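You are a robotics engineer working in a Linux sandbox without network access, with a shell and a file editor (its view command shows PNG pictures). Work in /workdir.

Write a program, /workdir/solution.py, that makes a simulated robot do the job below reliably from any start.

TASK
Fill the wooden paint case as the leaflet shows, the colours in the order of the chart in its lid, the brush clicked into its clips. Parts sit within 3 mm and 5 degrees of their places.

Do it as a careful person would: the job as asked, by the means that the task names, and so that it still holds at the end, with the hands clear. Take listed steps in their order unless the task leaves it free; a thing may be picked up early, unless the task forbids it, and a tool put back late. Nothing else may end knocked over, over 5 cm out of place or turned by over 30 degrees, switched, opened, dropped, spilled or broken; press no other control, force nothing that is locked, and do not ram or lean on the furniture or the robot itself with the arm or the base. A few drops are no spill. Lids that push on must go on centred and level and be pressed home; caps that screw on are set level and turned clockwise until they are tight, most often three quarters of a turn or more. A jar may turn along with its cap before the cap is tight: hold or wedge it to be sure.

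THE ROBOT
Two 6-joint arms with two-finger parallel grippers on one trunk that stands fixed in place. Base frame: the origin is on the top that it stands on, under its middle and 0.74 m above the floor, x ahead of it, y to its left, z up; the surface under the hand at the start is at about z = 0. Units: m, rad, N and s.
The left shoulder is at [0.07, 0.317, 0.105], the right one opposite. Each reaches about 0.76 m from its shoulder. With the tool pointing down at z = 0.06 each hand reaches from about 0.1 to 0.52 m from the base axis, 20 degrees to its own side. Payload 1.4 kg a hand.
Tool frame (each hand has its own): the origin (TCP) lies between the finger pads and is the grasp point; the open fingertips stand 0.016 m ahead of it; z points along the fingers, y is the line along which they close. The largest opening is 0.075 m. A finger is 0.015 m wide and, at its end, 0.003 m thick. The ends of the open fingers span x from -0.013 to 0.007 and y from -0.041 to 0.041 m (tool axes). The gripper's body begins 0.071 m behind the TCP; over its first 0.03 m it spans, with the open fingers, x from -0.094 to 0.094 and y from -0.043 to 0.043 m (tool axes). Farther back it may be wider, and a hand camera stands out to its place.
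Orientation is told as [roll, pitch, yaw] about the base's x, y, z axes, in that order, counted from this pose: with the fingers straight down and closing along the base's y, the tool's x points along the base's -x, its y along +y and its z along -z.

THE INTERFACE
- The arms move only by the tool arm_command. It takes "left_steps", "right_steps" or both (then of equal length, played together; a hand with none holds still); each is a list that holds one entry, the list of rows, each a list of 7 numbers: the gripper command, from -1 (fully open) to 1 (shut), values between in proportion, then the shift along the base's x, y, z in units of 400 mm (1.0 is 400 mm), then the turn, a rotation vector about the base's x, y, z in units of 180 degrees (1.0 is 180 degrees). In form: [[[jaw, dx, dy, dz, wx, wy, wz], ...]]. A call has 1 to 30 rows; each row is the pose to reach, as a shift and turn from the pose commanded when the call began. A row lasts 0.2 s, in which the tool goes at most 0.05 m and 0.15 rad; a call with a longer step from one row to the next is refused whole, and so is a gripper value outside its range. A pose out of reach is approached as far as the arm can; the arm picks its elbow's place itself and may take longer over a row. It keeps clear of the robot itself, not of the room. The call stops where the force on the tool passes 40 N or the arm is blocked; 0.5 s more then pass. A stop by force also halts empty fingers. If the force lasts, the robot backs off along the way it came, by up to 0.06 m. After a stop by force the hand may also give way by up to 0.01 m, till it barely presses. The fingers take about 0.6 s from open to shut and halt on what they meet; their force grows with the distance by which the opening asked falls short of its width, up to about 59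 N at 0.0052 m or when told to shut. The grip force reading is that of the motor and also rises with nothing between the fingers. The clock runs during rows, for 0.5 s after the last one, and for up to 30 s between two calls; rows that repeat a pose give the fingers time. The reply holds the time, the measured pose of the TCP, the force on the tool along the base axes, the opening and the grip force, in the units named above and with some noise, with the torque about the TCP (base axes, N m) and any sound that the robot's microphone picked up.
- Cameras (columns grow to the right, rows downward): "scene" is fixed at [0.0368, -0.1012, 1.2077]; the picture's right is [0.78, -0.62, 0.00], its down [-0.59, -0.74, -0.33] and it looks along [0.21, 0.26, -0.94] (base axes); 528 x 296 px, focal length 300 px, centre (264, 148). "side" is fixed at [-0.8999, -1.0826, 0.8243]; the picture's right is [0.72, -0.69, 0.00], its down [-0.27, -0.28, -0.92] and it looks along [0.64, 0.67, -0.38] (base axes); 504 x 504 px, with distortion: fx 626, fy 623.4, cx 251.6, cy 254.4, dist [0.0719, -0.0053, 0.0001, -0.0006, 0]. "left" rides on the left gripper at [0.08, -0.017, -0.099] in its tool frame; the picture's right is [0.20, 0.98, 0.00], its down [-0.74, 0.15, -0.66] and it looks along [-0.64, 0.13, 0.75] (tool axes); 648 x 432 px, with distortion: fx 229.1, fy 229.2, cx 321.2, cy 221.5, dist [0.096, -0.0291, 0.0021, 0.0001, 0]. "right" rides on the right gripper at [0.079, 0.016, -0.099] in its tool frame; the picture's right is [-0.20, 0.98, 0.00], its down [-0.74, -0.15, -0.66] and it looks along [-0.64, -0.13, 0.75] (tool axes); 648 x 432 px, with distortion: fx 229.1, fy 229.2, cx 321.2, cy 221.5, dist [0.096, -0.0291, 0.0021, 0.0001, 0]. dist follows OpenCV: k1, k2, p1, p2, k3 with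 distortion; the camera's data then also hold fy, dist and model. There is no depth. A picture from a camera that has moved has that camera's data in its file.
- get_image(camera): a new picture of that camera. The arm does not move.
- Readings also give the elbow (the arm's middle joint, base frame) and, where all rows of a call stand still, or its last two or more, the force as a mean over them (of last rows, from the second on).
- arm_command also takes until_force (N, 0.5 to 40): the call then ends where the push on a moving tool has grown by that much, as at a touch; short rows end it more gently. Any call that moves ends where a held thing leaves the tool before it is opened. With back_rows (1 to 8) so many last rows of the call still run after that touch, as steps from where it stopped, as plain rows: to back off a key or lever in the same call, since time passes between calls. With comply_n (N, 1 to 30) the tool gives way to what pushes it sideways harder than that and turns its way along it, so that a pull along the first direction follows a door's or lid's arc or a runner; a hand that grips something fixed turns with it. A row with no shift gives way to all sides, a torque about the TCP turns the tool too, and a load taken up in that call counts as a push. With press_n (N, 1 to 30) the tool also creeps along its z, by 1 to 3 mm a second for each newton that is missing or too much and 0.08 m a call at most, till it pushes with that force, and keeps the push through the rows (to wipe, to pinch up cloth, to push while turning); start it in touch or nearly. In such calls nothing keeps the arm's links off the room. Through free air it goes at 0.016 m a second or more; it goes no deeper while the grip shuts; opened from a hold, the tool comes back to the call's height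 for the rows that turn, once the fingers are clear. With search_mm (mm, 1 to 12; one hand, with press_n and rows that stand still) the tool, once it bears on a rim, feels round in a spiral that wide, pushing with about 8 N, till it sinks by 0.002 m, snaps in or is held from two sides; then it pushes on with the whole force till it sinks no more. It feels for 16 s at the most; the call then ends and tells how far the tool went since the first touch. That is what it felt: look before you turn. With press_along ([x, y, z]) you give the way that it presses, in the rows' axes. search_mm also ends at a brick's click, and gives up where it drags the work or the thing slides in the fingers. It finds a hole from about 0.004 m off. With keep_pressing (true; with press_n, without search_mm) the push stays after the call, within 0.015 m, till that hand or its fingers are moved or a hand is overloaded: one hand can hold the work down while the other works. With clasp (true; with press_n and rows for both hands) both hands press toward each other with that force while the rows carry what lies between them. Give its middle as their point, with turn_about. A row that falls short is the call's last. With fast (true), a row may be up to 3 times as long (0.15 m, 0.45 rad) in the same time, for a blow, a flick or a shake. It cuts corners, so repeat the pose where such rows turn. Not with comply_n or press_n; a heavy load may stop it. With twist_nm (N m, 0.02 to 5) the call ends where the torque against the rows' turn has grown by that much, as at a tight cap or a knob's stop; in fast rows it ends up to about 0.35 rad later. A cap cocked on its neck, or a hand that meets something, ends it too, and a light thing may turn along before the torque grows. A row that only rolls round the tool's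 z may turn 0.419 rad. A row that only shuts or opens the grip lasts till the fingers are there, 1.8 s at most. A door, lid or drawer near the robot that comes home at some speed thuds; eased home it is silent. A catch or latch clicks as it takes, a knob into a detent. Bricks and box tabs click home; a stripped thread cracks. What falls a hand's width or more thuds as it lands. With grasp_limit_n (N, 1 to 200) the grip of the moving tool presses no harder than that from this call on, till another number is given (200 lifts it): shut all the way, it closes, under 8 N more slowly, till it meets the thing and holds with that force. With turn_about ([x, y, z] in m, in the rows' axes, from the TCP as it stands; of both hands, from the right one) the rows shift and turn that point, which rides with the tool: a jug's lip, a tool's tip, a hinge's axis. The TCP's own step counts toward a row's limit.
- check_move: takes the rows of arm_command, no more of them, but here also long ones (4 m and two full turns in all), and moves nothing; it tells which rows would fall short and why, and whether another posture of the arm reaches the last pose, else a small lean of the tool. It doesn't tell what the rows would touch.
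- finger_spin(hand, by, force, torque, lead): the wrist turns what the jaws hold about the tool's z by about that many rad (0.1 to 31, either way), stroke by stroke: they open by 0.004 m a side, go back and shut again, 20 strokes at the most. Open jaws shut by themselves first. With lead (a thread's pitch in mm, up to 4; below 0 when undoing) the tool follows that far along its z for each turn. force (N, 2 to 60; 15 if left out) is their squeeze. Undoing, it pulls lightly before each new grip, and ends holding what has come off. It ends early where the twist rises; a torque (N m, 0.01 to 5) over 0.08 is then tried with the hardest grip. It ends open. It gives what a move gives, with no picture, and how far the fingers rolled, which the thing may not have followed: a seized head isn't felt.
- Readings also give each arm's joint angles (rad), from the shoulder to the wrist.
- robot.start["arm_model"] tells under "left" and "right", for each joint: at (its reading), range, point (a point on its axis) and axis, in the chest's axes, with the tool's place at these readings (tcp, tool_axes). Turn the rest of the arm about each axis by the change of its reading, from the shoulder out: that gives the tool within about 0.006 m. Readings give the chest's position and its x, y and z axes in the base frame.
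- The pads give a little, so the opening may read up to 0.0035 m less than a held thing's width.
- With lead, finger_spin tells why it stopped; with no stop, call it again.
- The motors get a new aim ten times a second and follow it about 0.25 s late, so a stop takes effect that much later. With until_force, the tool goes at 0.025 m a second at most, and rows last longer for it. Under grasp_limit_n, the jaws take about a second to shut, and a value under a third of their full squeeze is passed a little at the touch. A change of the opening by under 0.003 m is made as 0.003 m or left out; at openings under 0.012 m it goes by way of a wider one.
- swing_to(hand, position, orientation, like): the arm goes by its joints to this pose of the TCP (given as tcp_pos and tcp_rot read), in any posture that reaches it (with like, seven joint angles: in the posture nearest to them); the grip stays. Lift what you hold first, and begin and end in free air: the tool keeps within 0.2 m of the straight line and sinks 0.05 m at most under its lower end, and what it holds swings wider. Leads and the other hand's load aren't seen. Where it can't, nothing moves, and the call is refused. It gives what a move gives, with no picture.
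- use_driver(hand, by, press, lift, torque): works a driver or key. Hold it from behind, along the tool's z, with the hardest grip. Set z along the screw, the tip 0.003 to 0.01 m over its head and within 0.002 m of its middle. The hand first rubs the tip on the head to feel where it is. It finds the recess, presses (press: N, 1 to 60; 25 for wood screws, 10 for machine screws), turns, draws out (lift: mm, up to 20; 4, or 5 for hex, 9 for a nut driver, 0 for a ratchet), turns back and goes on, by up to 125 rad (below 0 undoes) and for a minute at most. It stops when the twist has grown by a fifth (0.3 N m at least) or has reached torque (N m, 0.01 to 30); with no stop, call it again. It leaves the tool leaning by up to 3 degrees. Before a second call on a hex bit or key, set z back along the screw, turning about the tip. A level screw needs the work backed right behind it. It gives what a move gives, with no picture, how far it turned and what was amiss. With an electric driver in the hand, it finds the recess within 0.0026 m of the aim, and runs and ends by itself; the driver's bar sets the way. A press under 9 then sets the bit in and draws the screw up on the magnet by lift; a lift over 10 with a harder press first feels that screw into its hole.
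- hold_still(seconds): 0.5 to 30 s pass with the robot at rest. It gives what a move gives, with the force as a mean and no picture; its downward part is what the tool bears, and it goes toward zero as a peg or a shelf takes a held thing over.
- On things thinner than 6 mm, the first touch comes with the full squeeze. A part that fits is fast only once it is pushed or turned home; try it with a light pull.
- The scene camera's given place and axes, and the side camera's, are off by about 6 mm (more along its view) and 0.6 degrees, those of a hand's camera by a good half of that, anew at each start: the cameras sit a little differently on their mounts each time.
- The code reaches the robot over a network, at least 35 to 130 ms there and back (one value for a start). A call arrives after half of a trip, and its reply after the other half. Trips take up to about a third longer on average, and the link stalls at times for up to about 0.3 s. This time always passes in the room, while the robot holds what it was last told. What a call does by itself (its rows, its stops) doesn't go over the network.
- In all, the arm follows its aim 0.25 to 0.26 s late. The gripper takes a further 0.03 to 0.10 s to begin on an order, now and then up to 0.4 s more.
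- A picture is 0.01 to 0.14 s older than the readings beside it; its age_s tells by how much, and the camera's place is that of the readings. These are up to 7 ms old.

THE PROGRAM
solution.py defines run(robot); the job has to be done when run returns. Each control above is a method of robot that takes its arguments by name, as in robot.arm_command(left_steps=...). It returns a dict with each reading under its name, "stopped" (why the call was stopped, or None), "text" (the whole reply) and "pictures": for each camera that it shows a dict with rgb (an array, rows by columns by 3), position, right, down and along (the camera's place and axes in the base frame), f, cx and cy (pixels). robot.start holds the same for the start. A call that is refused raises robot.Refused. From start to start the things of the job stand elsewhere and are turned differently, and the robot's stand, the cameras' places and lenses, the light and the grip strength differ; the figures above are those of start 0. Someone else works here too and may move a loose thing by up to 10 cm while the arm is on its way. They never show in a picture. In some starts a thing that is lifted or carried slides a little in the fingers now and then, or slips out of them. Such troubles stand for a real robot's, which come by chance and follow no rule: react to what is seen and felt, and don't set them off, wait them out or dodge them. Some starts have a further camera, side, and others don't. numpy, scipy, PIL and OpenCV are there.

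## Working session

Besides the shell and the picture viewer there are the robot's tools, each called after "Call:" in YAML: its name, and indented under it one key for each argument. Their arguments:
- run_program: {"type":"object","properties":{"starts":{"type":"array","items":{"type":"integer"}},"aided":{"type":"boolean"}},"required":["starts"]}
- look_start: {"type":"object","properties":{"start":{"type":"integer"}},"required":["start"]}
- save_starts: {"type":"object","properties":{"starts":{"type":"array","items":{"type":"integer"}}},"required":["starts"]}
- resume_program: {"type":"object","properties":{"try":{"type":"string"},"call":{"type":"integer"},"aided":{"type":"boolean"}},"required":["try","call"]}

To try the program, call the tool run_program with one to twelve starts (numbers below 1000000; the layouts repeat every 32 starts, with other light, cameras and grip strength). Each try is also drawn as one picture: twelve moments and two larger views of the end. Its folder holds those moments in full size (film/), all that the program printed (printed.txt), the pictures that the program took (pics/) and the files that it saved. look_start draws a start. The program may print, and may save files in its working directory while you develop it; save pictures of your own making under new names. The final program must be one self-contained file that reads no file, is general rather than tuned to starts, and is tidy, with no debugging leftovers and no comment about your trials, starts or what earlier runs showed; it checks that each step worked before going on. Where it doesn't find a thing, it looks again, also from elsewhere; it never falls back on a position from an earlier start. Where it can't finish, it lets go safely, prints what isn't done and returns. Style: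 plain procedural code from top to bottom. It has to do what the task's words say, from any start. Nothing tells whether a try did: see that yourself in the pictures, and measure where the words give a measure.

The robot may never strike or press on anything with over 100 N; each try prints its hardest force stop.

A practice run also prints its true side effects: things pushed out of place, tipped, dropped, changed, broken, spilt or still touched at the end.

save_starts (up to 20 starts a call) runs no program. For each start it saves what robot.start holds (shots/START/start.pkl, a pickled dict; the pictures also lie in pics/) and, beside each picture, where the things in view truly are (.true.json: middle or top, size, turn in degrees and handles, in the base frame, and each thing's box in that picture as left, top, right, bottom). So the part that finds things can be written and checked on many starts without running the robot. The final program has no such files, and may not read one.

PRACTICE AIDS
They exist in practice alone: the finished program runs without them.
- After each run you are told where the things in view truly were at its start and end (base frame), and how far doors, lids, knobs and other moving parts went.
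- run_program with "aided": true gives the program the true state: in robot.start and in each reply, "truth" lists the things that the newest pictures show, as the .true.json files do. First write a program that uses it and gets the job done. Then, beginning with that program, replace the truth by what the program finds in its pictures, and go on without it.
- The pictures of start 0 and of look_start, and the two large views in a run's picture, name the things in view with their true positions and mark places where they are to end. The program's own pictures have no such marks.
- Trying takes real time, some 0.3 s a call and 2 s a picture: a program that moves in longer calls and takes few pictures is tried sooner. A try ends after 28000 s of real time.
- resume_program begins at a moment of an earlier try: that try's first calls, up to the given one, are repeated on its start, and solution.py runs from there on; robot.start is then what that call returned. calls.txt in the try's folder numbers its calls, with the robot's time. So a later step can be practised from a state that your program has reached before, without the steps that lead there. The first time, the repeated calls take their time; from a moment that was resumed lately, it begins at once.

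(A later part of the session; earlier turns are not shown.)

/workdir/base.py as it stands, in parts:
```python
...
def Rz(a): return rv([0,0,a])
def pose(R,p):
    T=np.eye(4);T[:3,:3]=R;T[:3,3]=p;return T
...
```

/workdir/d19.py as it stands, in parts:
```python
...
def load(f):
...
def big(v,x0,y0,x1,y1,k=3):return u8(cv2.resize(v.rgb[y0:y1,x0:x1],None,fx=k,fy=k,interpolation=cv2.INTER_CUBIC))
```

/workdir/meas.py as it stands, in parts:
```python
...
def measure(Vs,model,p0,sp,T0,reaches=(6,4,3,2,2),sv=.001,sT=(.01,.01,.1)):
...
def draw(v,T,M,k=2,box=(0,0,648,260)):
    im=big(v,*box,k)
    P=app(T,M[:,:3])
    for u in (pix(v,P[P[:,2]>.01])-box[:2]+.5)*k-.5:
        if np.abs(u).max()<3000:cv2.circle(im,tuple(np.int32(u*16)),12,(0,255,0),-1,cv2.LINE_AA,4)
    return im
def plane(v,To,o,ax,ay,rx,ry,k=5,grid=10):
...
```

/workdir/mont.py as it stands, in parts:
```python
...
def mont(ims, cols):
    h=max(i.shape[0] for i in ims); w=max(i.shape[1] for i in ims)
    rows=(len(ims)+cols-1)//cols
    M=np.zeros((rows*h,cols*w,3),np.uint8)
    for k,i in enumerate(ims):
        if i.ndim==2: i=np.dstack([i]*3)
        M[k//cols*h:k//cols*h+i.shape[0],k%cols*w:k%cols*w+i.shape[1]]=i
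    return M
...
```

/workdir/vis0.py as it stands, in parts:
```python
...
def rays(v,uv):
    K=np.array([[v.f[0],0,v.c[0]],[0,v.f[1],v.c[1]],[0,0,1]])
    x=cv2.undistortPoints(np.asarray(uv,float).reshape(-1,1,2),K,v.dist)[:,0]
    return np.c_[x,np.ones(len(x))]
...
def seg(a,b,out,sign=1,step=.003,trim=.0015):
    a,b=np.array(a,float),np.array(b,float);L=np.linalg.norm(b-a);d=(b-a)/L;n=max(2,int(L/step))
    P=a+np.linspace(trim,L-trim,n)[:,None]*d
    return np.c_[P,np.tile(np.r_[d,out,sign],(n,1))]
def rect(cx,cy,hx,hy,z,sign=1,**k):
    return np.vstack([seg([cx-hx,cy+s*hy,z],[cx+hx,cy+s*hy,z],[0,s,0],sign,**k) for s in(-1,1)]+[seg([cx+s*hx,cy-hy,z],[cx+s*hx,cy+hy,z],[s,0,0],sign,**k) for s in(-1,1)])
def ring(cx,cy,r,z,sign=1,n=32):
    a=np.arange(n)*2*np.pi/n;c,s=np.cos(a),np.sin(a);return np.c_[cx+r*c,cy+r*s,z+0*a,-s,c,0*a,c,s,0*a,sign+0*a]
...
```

View /workdir/v/a.png

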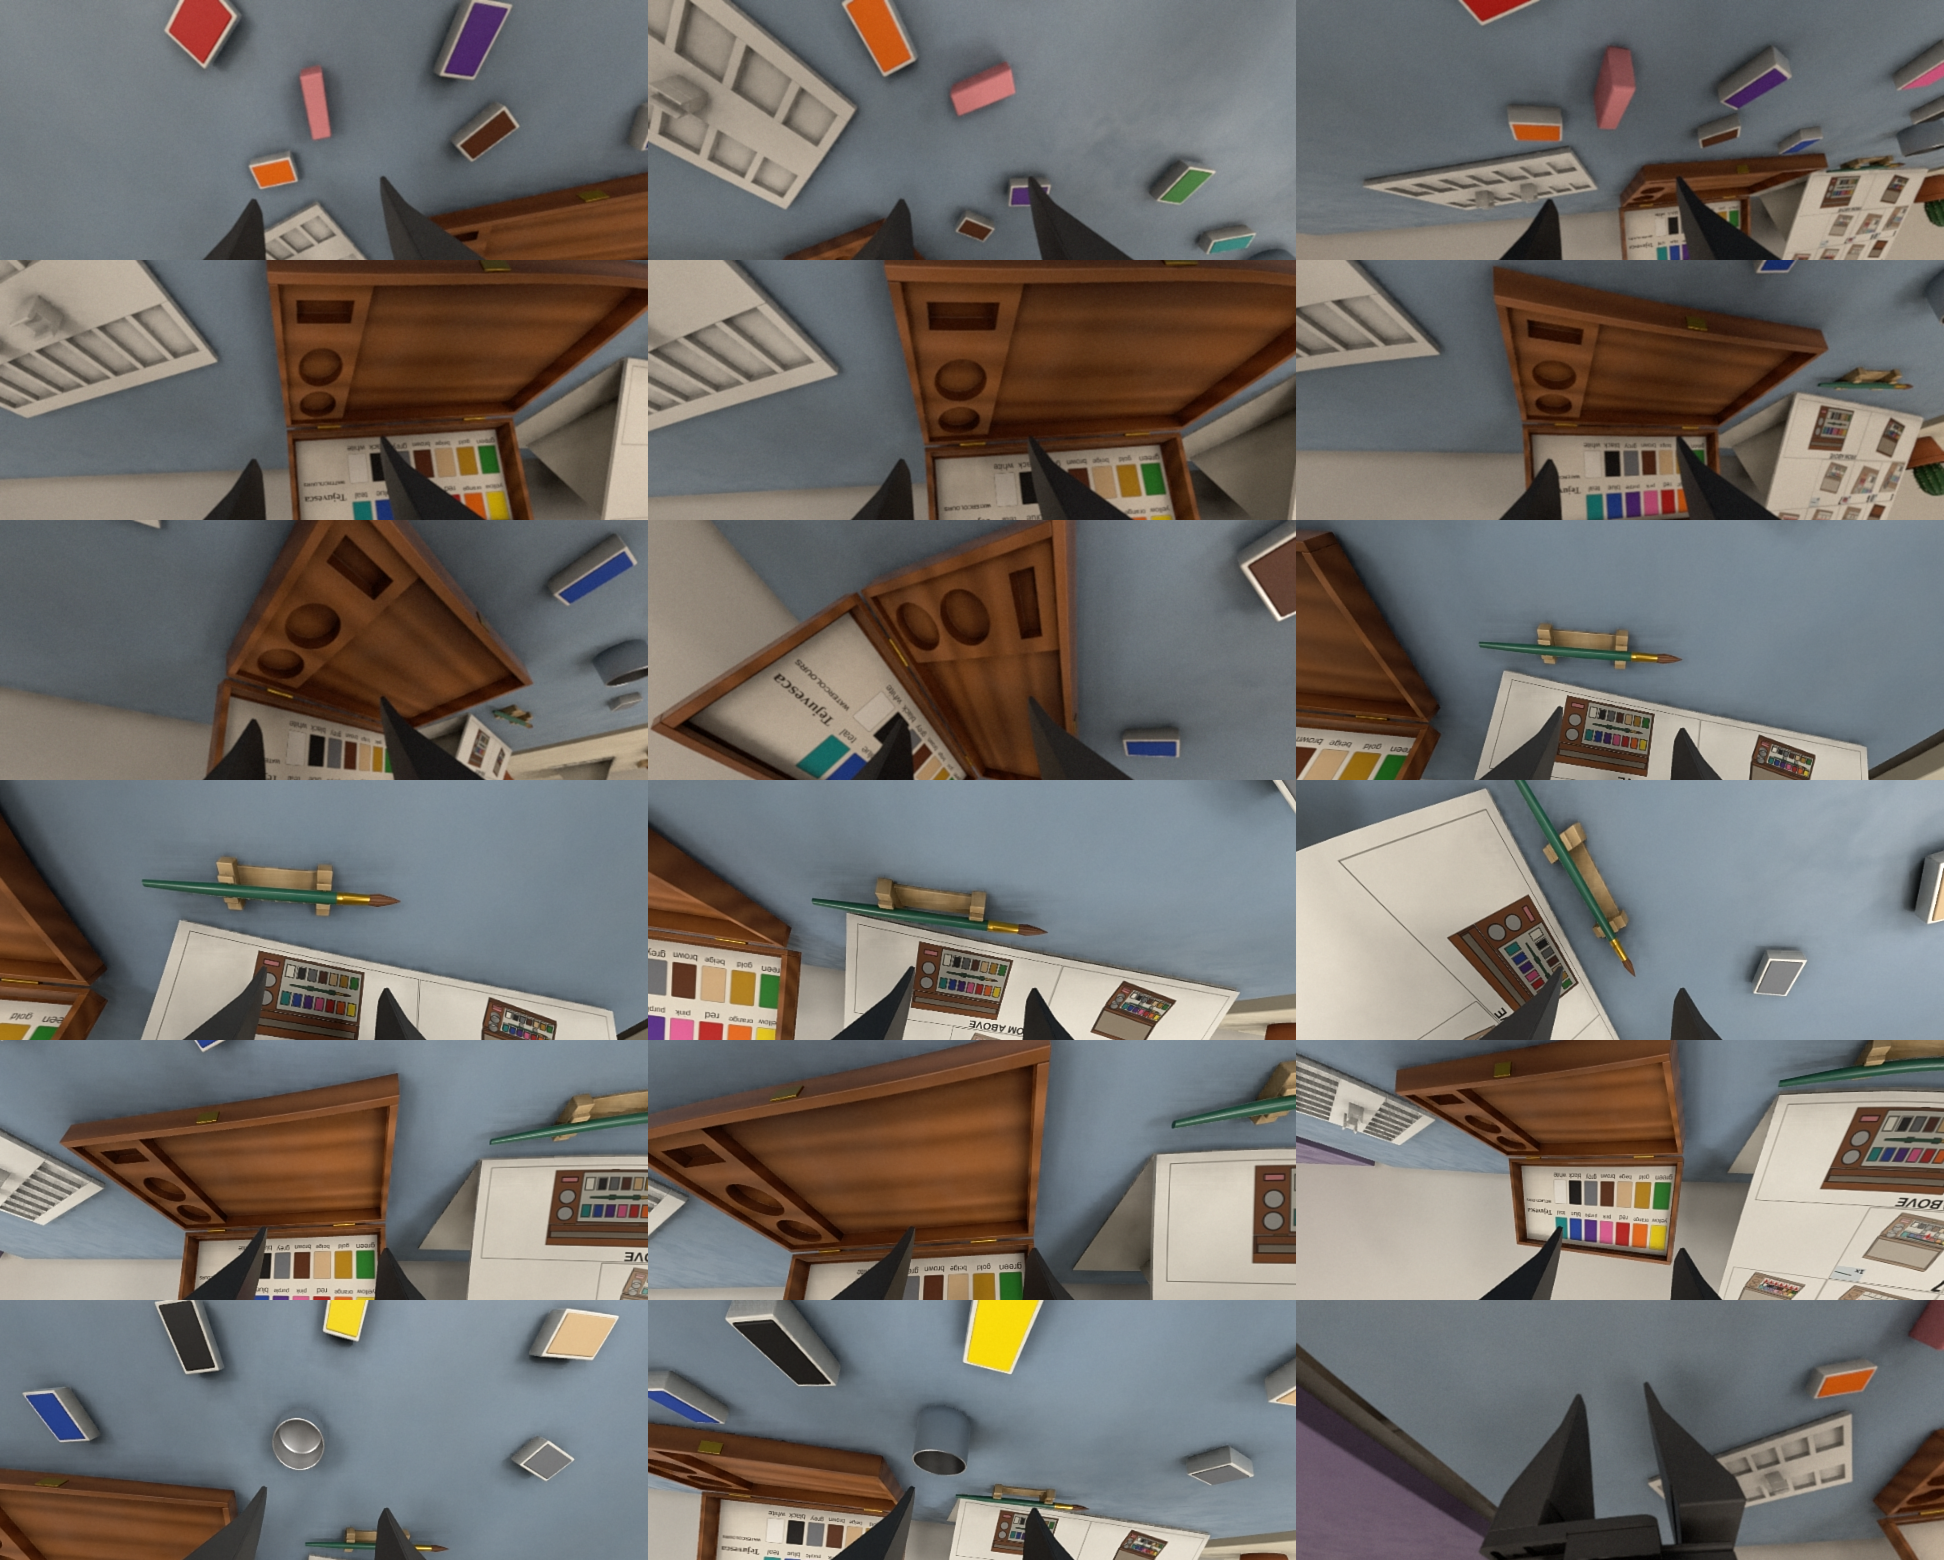

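```bash
cd /workdir; cat > m2.py <<'E'
from meas import *
V=load('runs/006_start19/log.pkl');C=[v for v in V if v.tag=='case']
def case(p):
    hx,hy,z,ix,iy,bx,bz,cx,c1,c2,r,ex,ey,ehx,ehy=p
    return np.vstack([rect(0,0,hx,hy,z,0,step=.00517),rect(0,0,ix,iy,z,-1,step=.00517),seg([bx,-.065,bz],[bx,.065,bz],[-1,0,0],1),ring(cx,c1,r,bz,-1),ring(cx,c2,r,bz,-1),rect(ex,ey,ehx,ehy,bz,-1,step=.0031)])
p0=np.array([148,76,26,142,70,78,18,110,45,-2.5,20.5,110,-50,20.5,7.5])/1e3
M,T=measure(C,case,p0,[.003]*15,pose(Rz(np.radians(-87)),[.534,.04,0]),reaches=(5,4,3,3,2,2),sv=.0005,sT=(.001,.001,.01))
if __name__=='__main__':
  ims=[draw(C[i],C[i].To,M,1.5) for i in(1,6)]
  b=[plane(C[7],C[7].To,[-148,0,0],[0,1,0],[0,0,1],(-90,170),(-10,200),2.5,10),plane(C[4],C[4].To,[148,0,0],[0,1,0],[0,0,1],(-90,170),(-10,200),2.5,10),plane(C[5],C[5].To,[78,0,0],[0,1,0],[0,0,1],(-80,80),(-10,40),4,5)]
  d=V[-7];e=[v for v in V if v.tag=='era'][2];d=[v for v in V if v.tag=='dip'][1]
  c=[big(d,60,0,400,110,3),big(d,250,90,340,190,3),big(e,200,30,520,160,2.5)]
  cv2.imwrite('v/a.png',np.vstack([np.pad(x,((0,0),(0,2100-x.shape[1]),(0,0))) for x in(mont(ims,2),mont(b,3),np.hstack([np.pad(x,((0,330-x.shape[0]),(0,0),(0,0))) for x in c]))]))
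E
python3 m2.py
```

```text
Traceback (most recent call last):
  File "/workdir/m2.py", line 7, in <module>
    M,T=measure(C,case,p0,[.003]*15,pose(Rz(np.radians(-87)),[.534,.04,0]),reaches=(5,4,3,3,2,2),sv=.0005,sT=(.001,.001,.01))
        ~~~~~~~^^^^^^^^^^^^^^^^^^^^^^^^^^^^^^^^^^^^^^^^^^^^^^^^^^^^^^^^^^^^^^^^^^^^^^^^^^^^^^^^^^^^^^^^^^^^^^^^^^^^^^^^^^^^^^
  File "/workdir/meas.py", line 14, in measure
    e=res(x);J=np.array([(res(x+1e-4*d)-e)/1e-4 for d in np.eye(len(x))]).T;w=1/(1+(e/(r*.25))**2)**2/.5**2
  File "/workdir/meas.py", line 12, in res
    M,T,Ts=poses(x);return np.concatenate([((pix(v,app(t,M[g,:3]))-u[g])*nn[g]).sum(1) for v,t,(g,u,nn,b) in zip(Vs,Ts,Hh)])
                                                         ~^^^^^^
IndexError: boolean index did not match indexed array along axis 0; size of axis is 477 but size of corresponding boolean axis is 475
```

View /workdir/v/a.png

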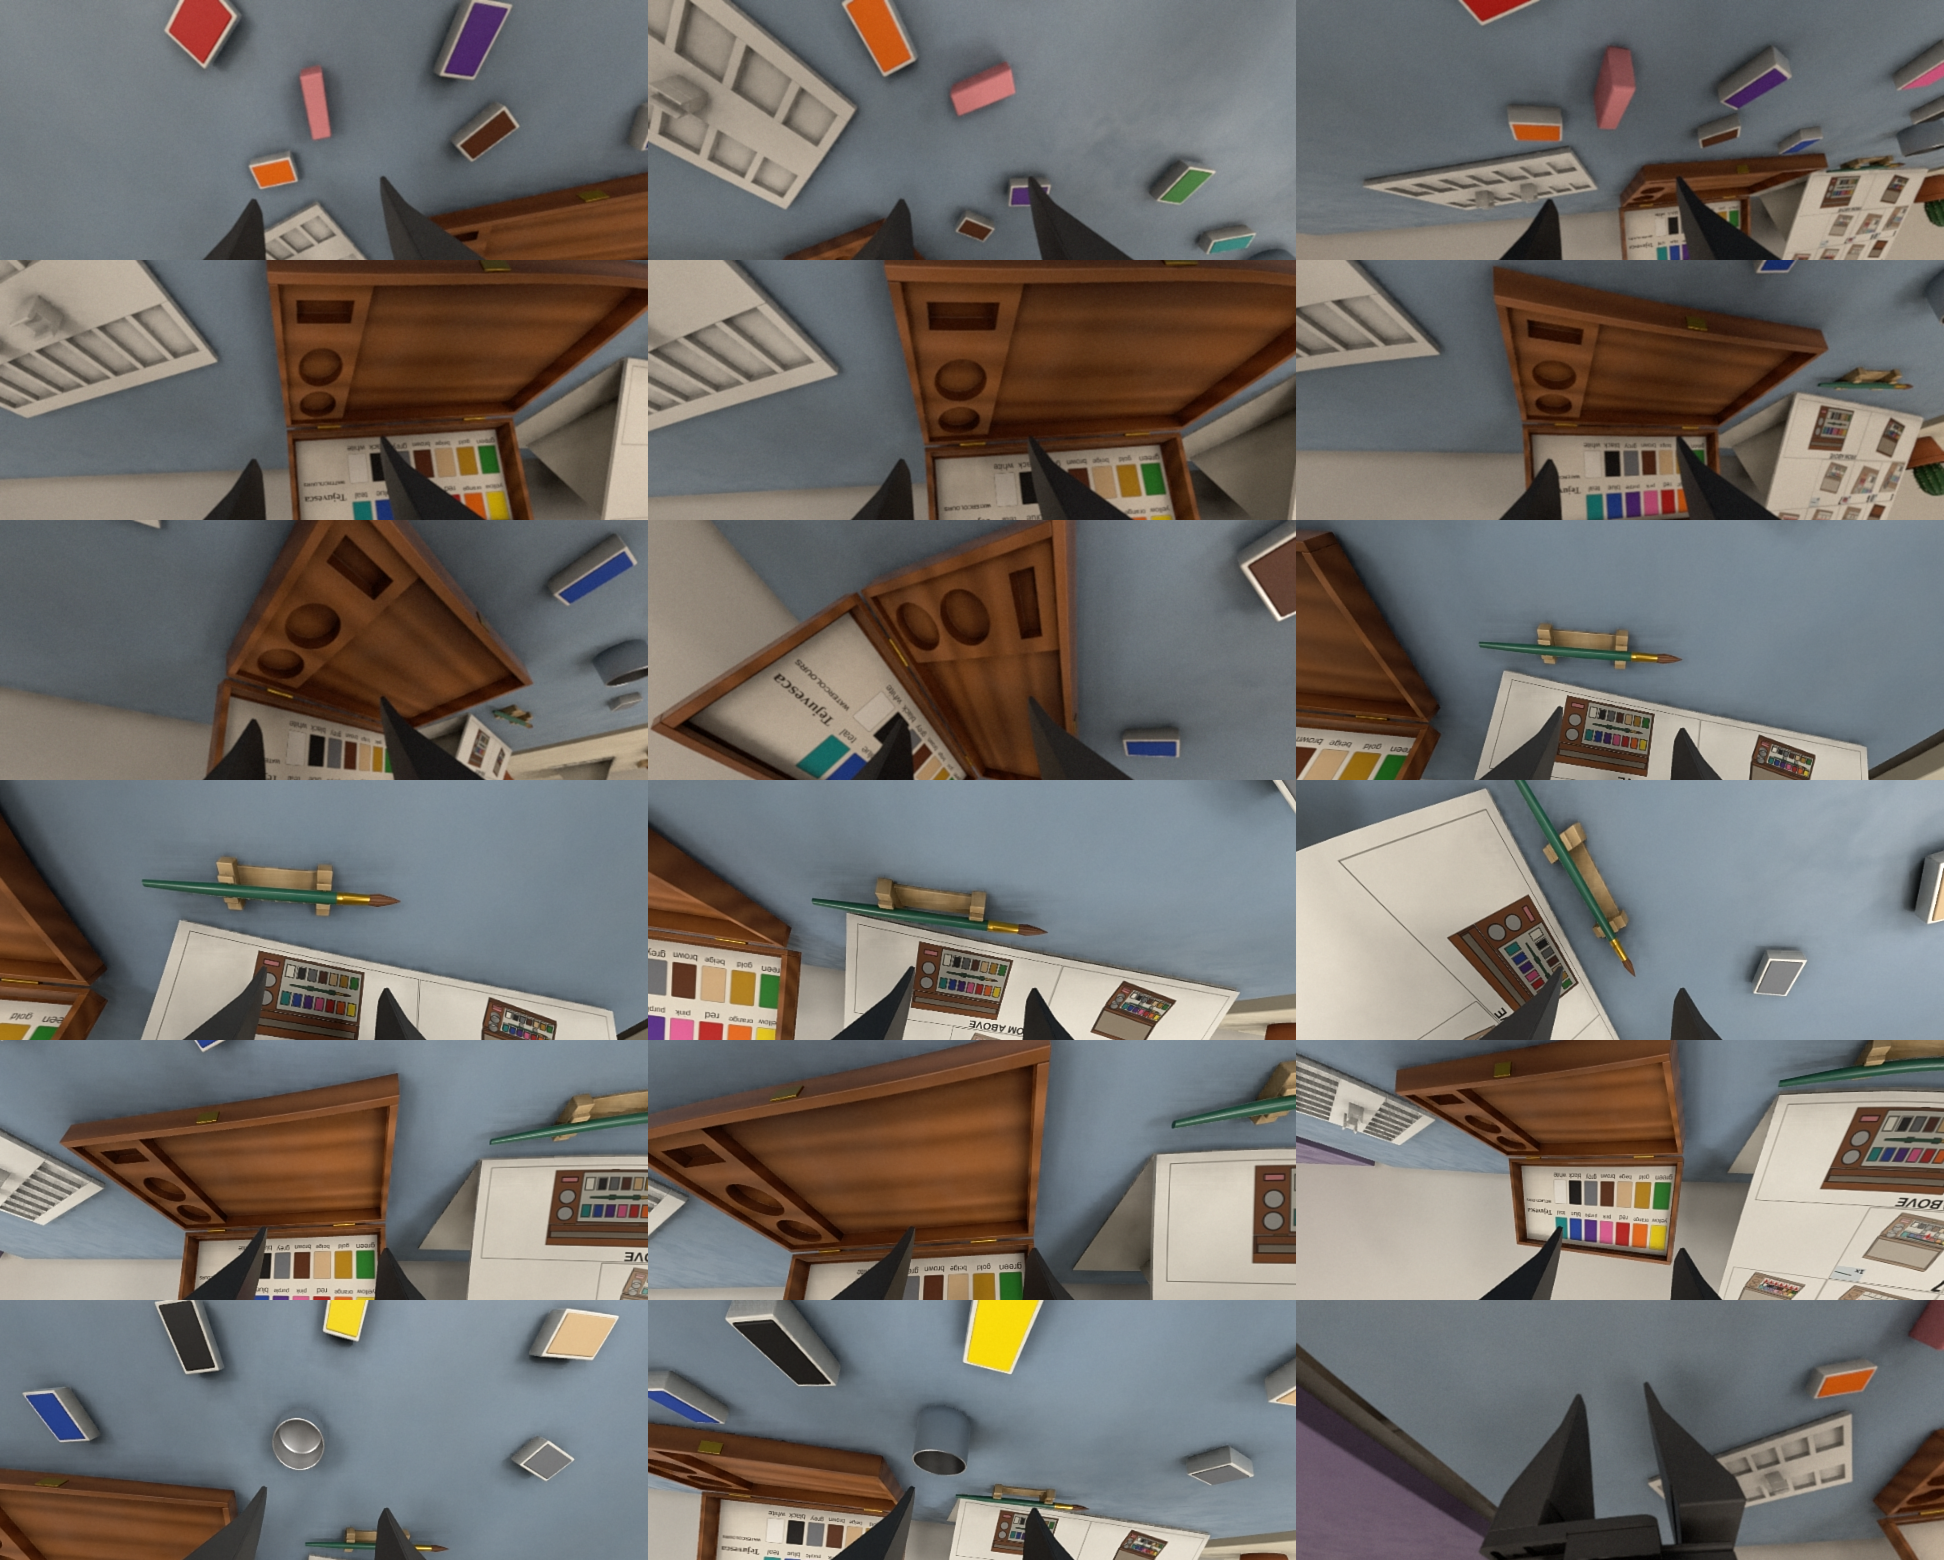

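```bash
cd /workdir; rm v/a.png; sed -i 's|n=max(2,int(L/step))|n=max(2,int(L/step)) if step<1 else step|' vis0.py; sed -i 's/step=.00517/step=40/g; s/step=.0031/step=8/; s/\[-1,0,0\],1)/[-1,0,0],1,step=30)/' m2.py; python3 m2.py
```

```text
med 0.16327998304964128 3302 p [147.9   76.07  26.71 142.16  70.13  77.75  20.1  109.93  46.24  -1.99  20.57 109.88 -50.08  20.65   7.6 ] T [0.5344 0.0405 0.    ] -86.82491096920255
```

View /workdir/v/a.png

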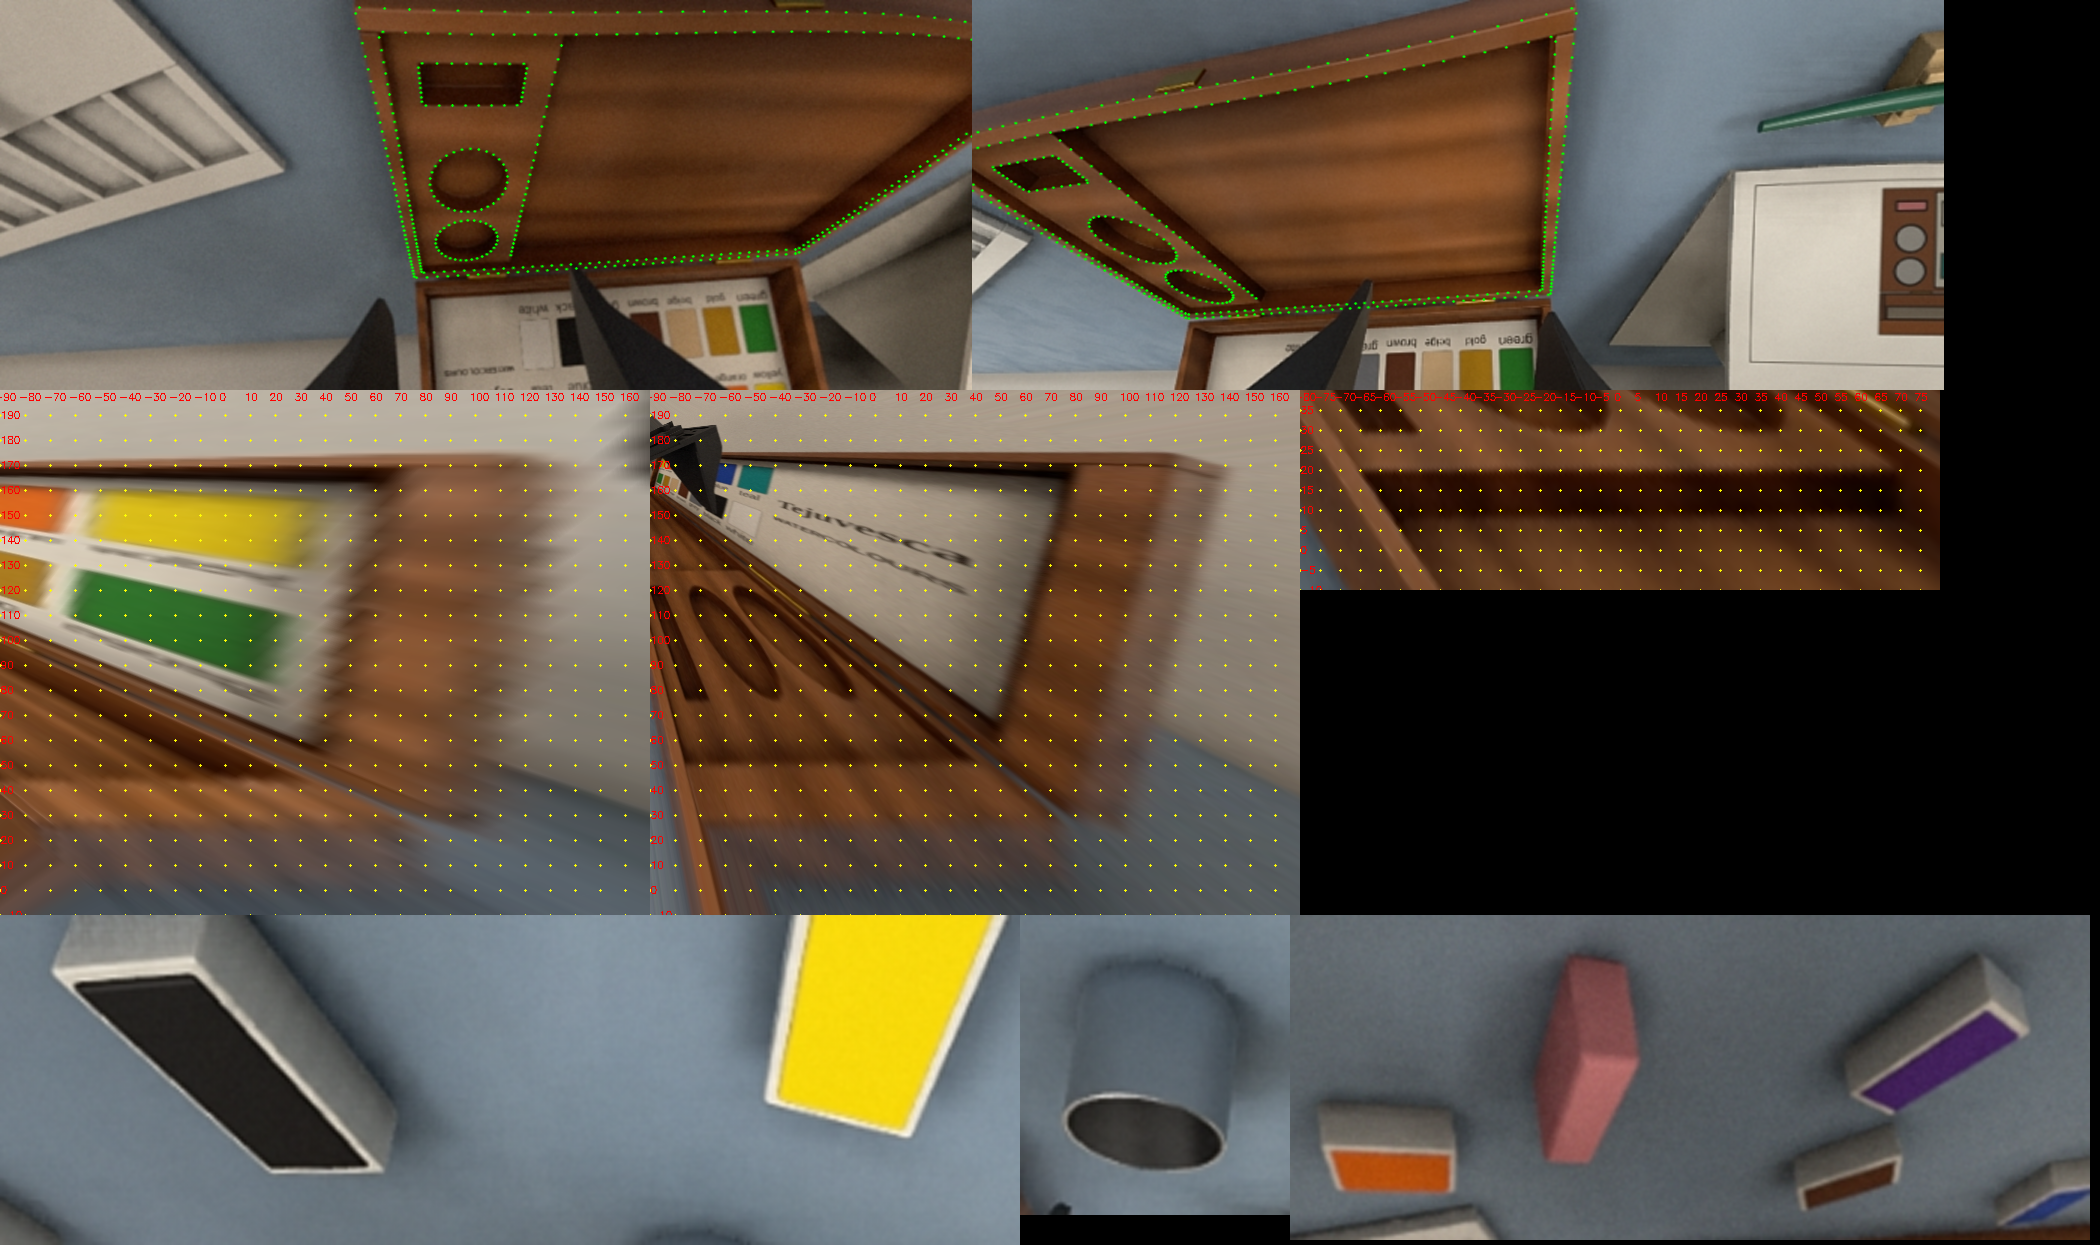

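```bash
cd /workdir; rm v/a.png
cat > m3.py <<'E'
from meas import *
V=load('runs/006_start19/log.pkl');E=[v for v in V if v.tag=='era'];Dp=[v for v in V if v.tag=='dip'];B=[v for v in V if v.tag=='brush']
M,T=measure(E,lambda p:rect(0,0,*p,1,step=10),[.02,.007,.024],[.003]*3,pose(np.eye(3),[.33,-.176,0]),reaches=(9,7,5,4,3,2,2),sv=.0003,sT=(.01,.01,.2))
a=[draw(v,v.To,M,2,(220,30,420,160)) for v in E]+[plane(E[2],E[2].To,[-20,0,0],[0,1,0],[0,0,1],(-20,20),(-8,32),7,5),plane(E[1],E[1].To,[0,-7,0],[1,0,0],[0,0,1],(-28,28),(-8,32),7,5)]
c=onz(Dp[0],[[298,143]],.034)[0]
M,T=measure(Dp,lambda p:ring(0,0,p[0],p[1],0),[.02,.034],[.001]*2,pose(np.eye(3),[c[0],c[1],0]),reaches=(4,3,2,2),sv=.0003)
b=[draw(Dp[0],Dp[0].To,M,3,(250,95,350,190)),plane(Dp[1],Dp[1].To,[-20,0,0],[0,1,0],[0,0,1],(-25,25),(-8,32),7,5)]
M,T=measure(Dp,lambda p:rect(0,0,*p,-1,step=10),[.01,.016,.016],[.001]*3,pose(Rz(np.radians(-73)),[.331,.168,0]),reaches=(4,3,2,2),sv=.0003)
b+=[plane(Dp[1],Dp[1].To,[12,0,0],[0,1,0],[0,0,1],(-25,25),(-8,25),8,5),plane(Dp[1],Dp[1].To,[0,-18,0],[1,0,0],[0,0,1],(-20,20),(-8,25),8,5)]
def tri(vs,uv):
    A=0;bb=0
    for v,u in zip(vs,uv):
        d=v.T[:3,:3]@rays(v,[u])[0];d/=np.linalg.norm(d);m=np.eye(3)-np.outer(d,d);A=A+m;bb=bb+m@v.T[:3,3]
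    return np.linalg.solve(A,bb)
e0=tri(B[:3],[(183,125),(142,102),(164,121)]);e1=tri(B[:3],[(385,139),(400,121),(399,152)]);print(e0,e1,np.linalg.norm(e1-e0))
d=e1-e0;T=pose(Rz(np.arctan2(d[1],d[0])),[*((e0+e1)/2)[:2],0]);z=(e0+e1)[2]/2*1e3
c=[plane(B[1],inv(B[1].T)@T,[0,0,z],[1,0,0],[0,1,0],(-95,95),(-25,25),5,5),plane(B[2],inv(B[2].T)@T,[0,0,0],[1,0,0],[0,0,1],(-95,95),(-15,45),5,5)]
cv2.imwrite('v/a.png',np.vstack([np.pad(x,((0,0),(0,2000-x.shape[1]),(0,0))) for x in(mont(a,5),mont(b,4),mont(c,2))]))
E
python3 m3.py
```

```text
med 0.5541410747748049 17 p [20.    6.87 23.85] T [ 0.3301 -0.1746  0.    ] -3.0698932125204155
med 0.3294718027878686 64 p [19.41 34.72] T [0.3792 0.2445 0.    ] 0.002276937018255431
med 0.07479293506868093 72 p [10.26 16.31 16.22] T [0.3309 0.1683 0.    ] -72.97996717705384
[0.5029 0.2638 0.0176] [0.4823 0.433  0.0166] 0.17043407034535935
```

View /workdir/v/a.png

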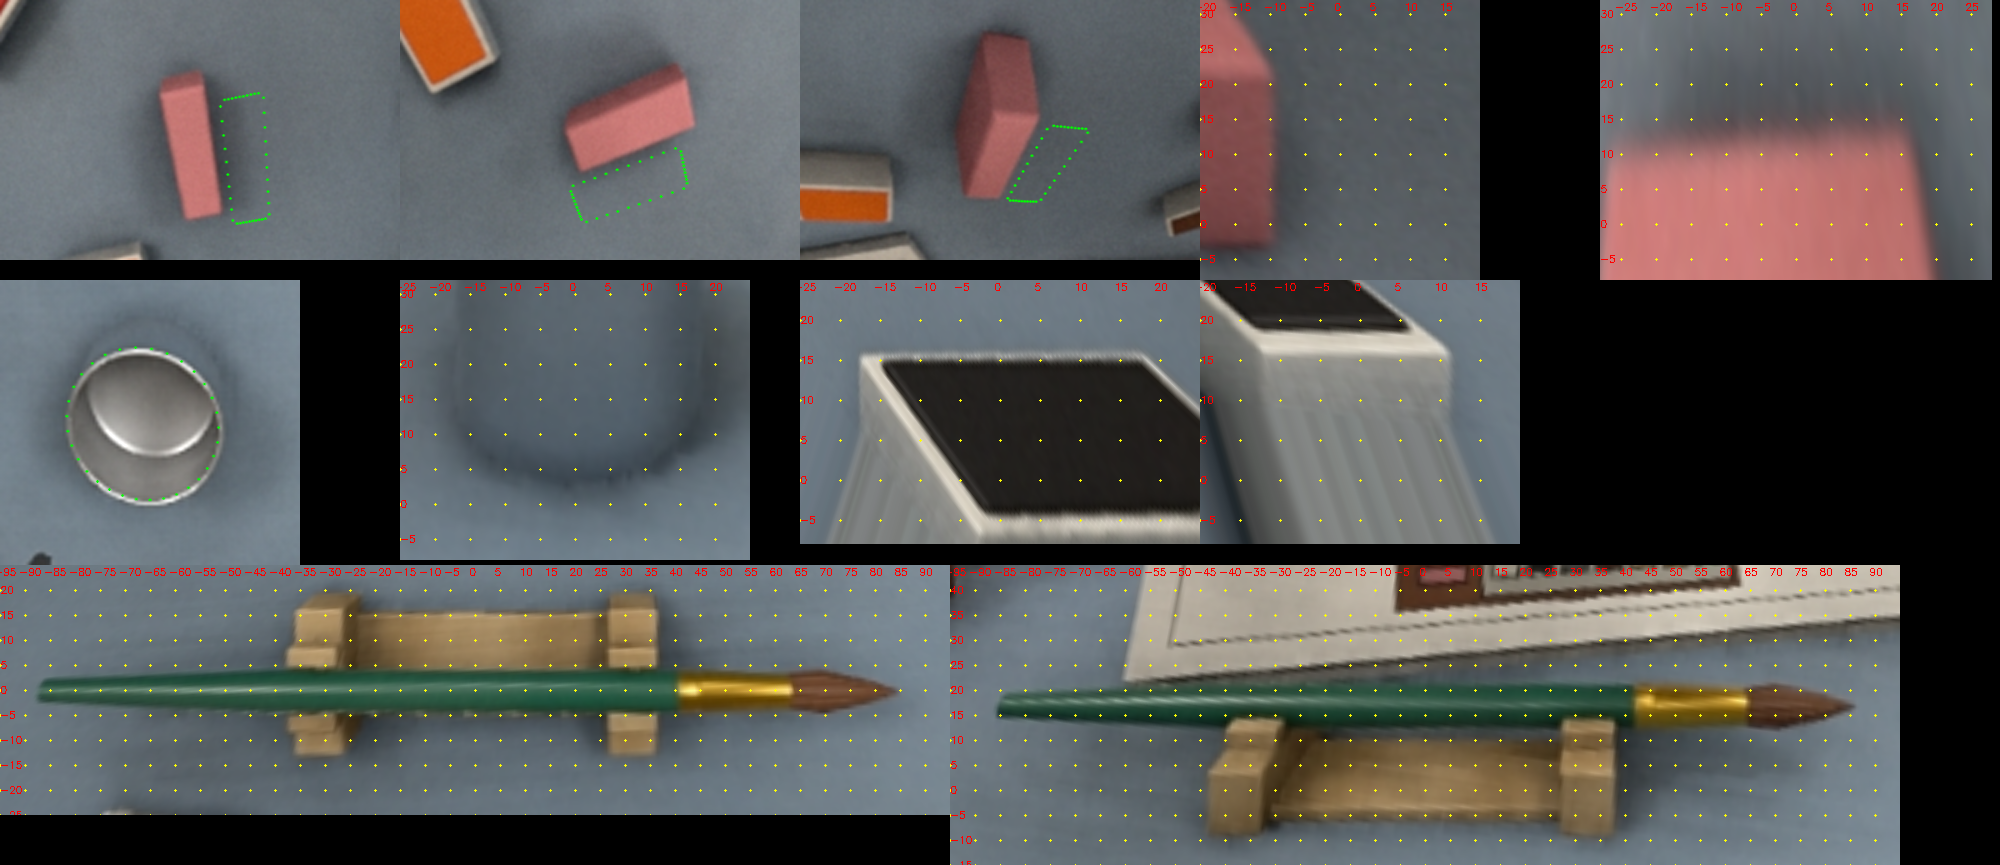

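```bash
cd /workdir; rm v/a.png
cat > m3.py <<'E'
from meas import *
V=load('runs/006_start19/log.pkl');E=[v for v in V if v.tag=='era']
M,T=measure(E,lambda p:rect(0,0,*p,0,step=10),[.02,.007,.024],[.003]*3,pose(Rz(-.03),[.33,-.192,0]),reaches=(5,4,3,2,2),sv=.0003,sT=(.01,.01,.2))
a=[draw(v,v.To,M,2,(220,30,420,160)) for v in E]+[plane(E[2],E[2].To,[-20,0,0],[0,1,0],[0,0,1],(-20,20),(-8,32),7,5)]
M,T=measure(E,lambda p:rect(0,0,*p,-1,step=10),[.01,.016,.016],[.001]*3,pose(Rz(0),[.369,-.241,0]),reaches=(4,3,2,2),sv=.0003)
a+=[plane(E[2],E[2].To,[-12,0,0],[0,1,0],[0,0,1],(-25,25),(-8,25),8,5)]
# gripper from outside
G=[v for v in load('runs/005_start19/log.pkl') if v.tag=='grip' and v.hand=='right']
b=[plane(G[3],inv(G[3].T)@G[3].tool['left'],[0,0,0],[1,0,0],[0,0,-1],(-120,120),(-30,280),2.6,20),plane(G[1],inv(G[1].T)@G[1].tool['left'],[0,0,0],[0,1,0],[0,0,-1],(-90,90),(-30,140),3.5,10),plane(G[4],inv(G[4].T)@G[4].tool['left'],[0,0,0],[0,1,0],[0,0,-1],(-70,70),(-30,140),3.5,10)]
for g in G:print(app(inv(g.tool['left']),g.T[:3,3]))
cv2.imwrite('v/a.png',np.vstack([np.pad(x,((0,0),(0,2000-x.shape[1]),(0,0))) for x in(mont(a,5),mont(b,3))]))
E
python3 m3.py
```

```text
med 0.13396380356592236 80 p [19.21  6.74 23.77] T [ 0.3296 -0.192   0.    ] -1.9839903247224349
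med 0.10862936972340319 109 p [10.15 16.04 16.16] T [ 0.369  -0.2407  0.    ] 0.479119451041119
[-0.123  -0.3024 -0.0536]
[ 0.2983 -0.1237 -0.0559]
[-0.3025  0.1203 -0.0591]
[-0.1224 -0.3011 -0.0543]
[ 0.2978 -0.1253 -0.0554]
```

View /workdir/v/a.png

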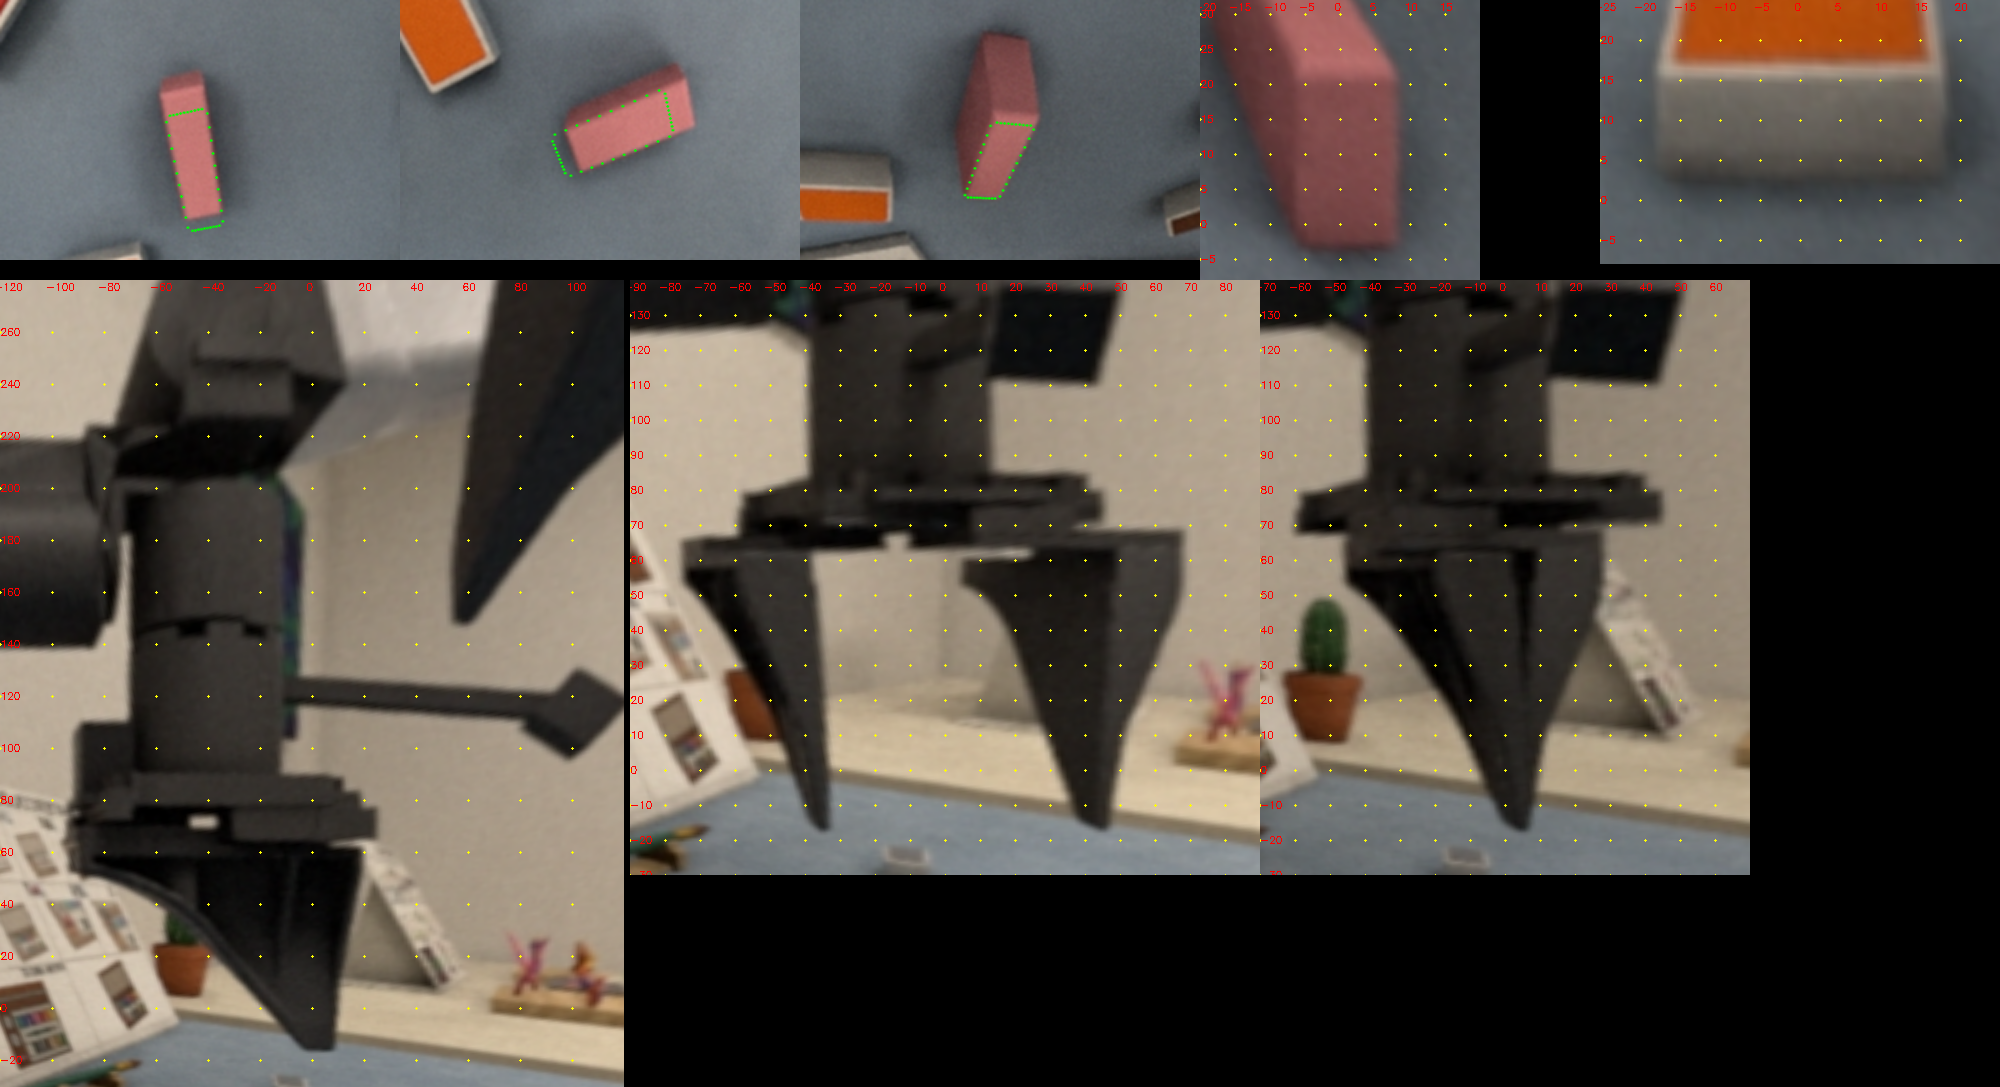

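```bash
cd /workdir; rm v/a.png
cat > m3.py <<'E'
from meas import *
V=load('runs/006_start19/log.pkl');E=[v for v in V if v.tag=='era']
M,T=measure(E,lambda p:rect(0,0,*p,1,step=10),[.02,.007,.026],[.003]*3,pose(Rz(-.035),[.3235,-.192,0]),reaches=(4,3,2,2),sv=.0003,sT=(.01,.01,.2))
a=[draw(v,v.To,M,2,(260,30,380,160)) for v in E]+[plane(E[2],E[2].To,[-20,0,0],[0,1,0],[0,0,1],(-20,20),(-8,32),7,5)]
J=[v for v in V if v.tag=='jaw']
def en(im):return np.uint8(255*(im/255.)**.6)
b=[en(big(J[0],225,165,445,275,4.5)),en(big(J[3],265,165,385,275,4.5)),en(big(J[4],265,165,365,275,4.5))]
v=J[0];w=v.width*500
c=[en(plane(v,inv(v.E),[0,s*w,0],[1,0,0],[0,0,-1],(-30,25),(-25,30),8,5)) for s in(-1,1)]+[en(plane(v,inv(v.E),[7,0,0],[0,1,0],[0,0,-1],(-60,60),(-25,30),8,5))]
cv2.imwrite('v/a.png',np.vstack([np.pad(x,((0,0),(0,2000-x.shape[1]),(0,0))) for x in(mont(a,5),np.hstack(b),np.hstack(c))]))
E
python3 m3.py
```

```text
med 0.14422790602574204 120 p [19.74  6.66 25.57] T [ 0.3235 -0.1922  0.    ] -1.8763935962342158
```

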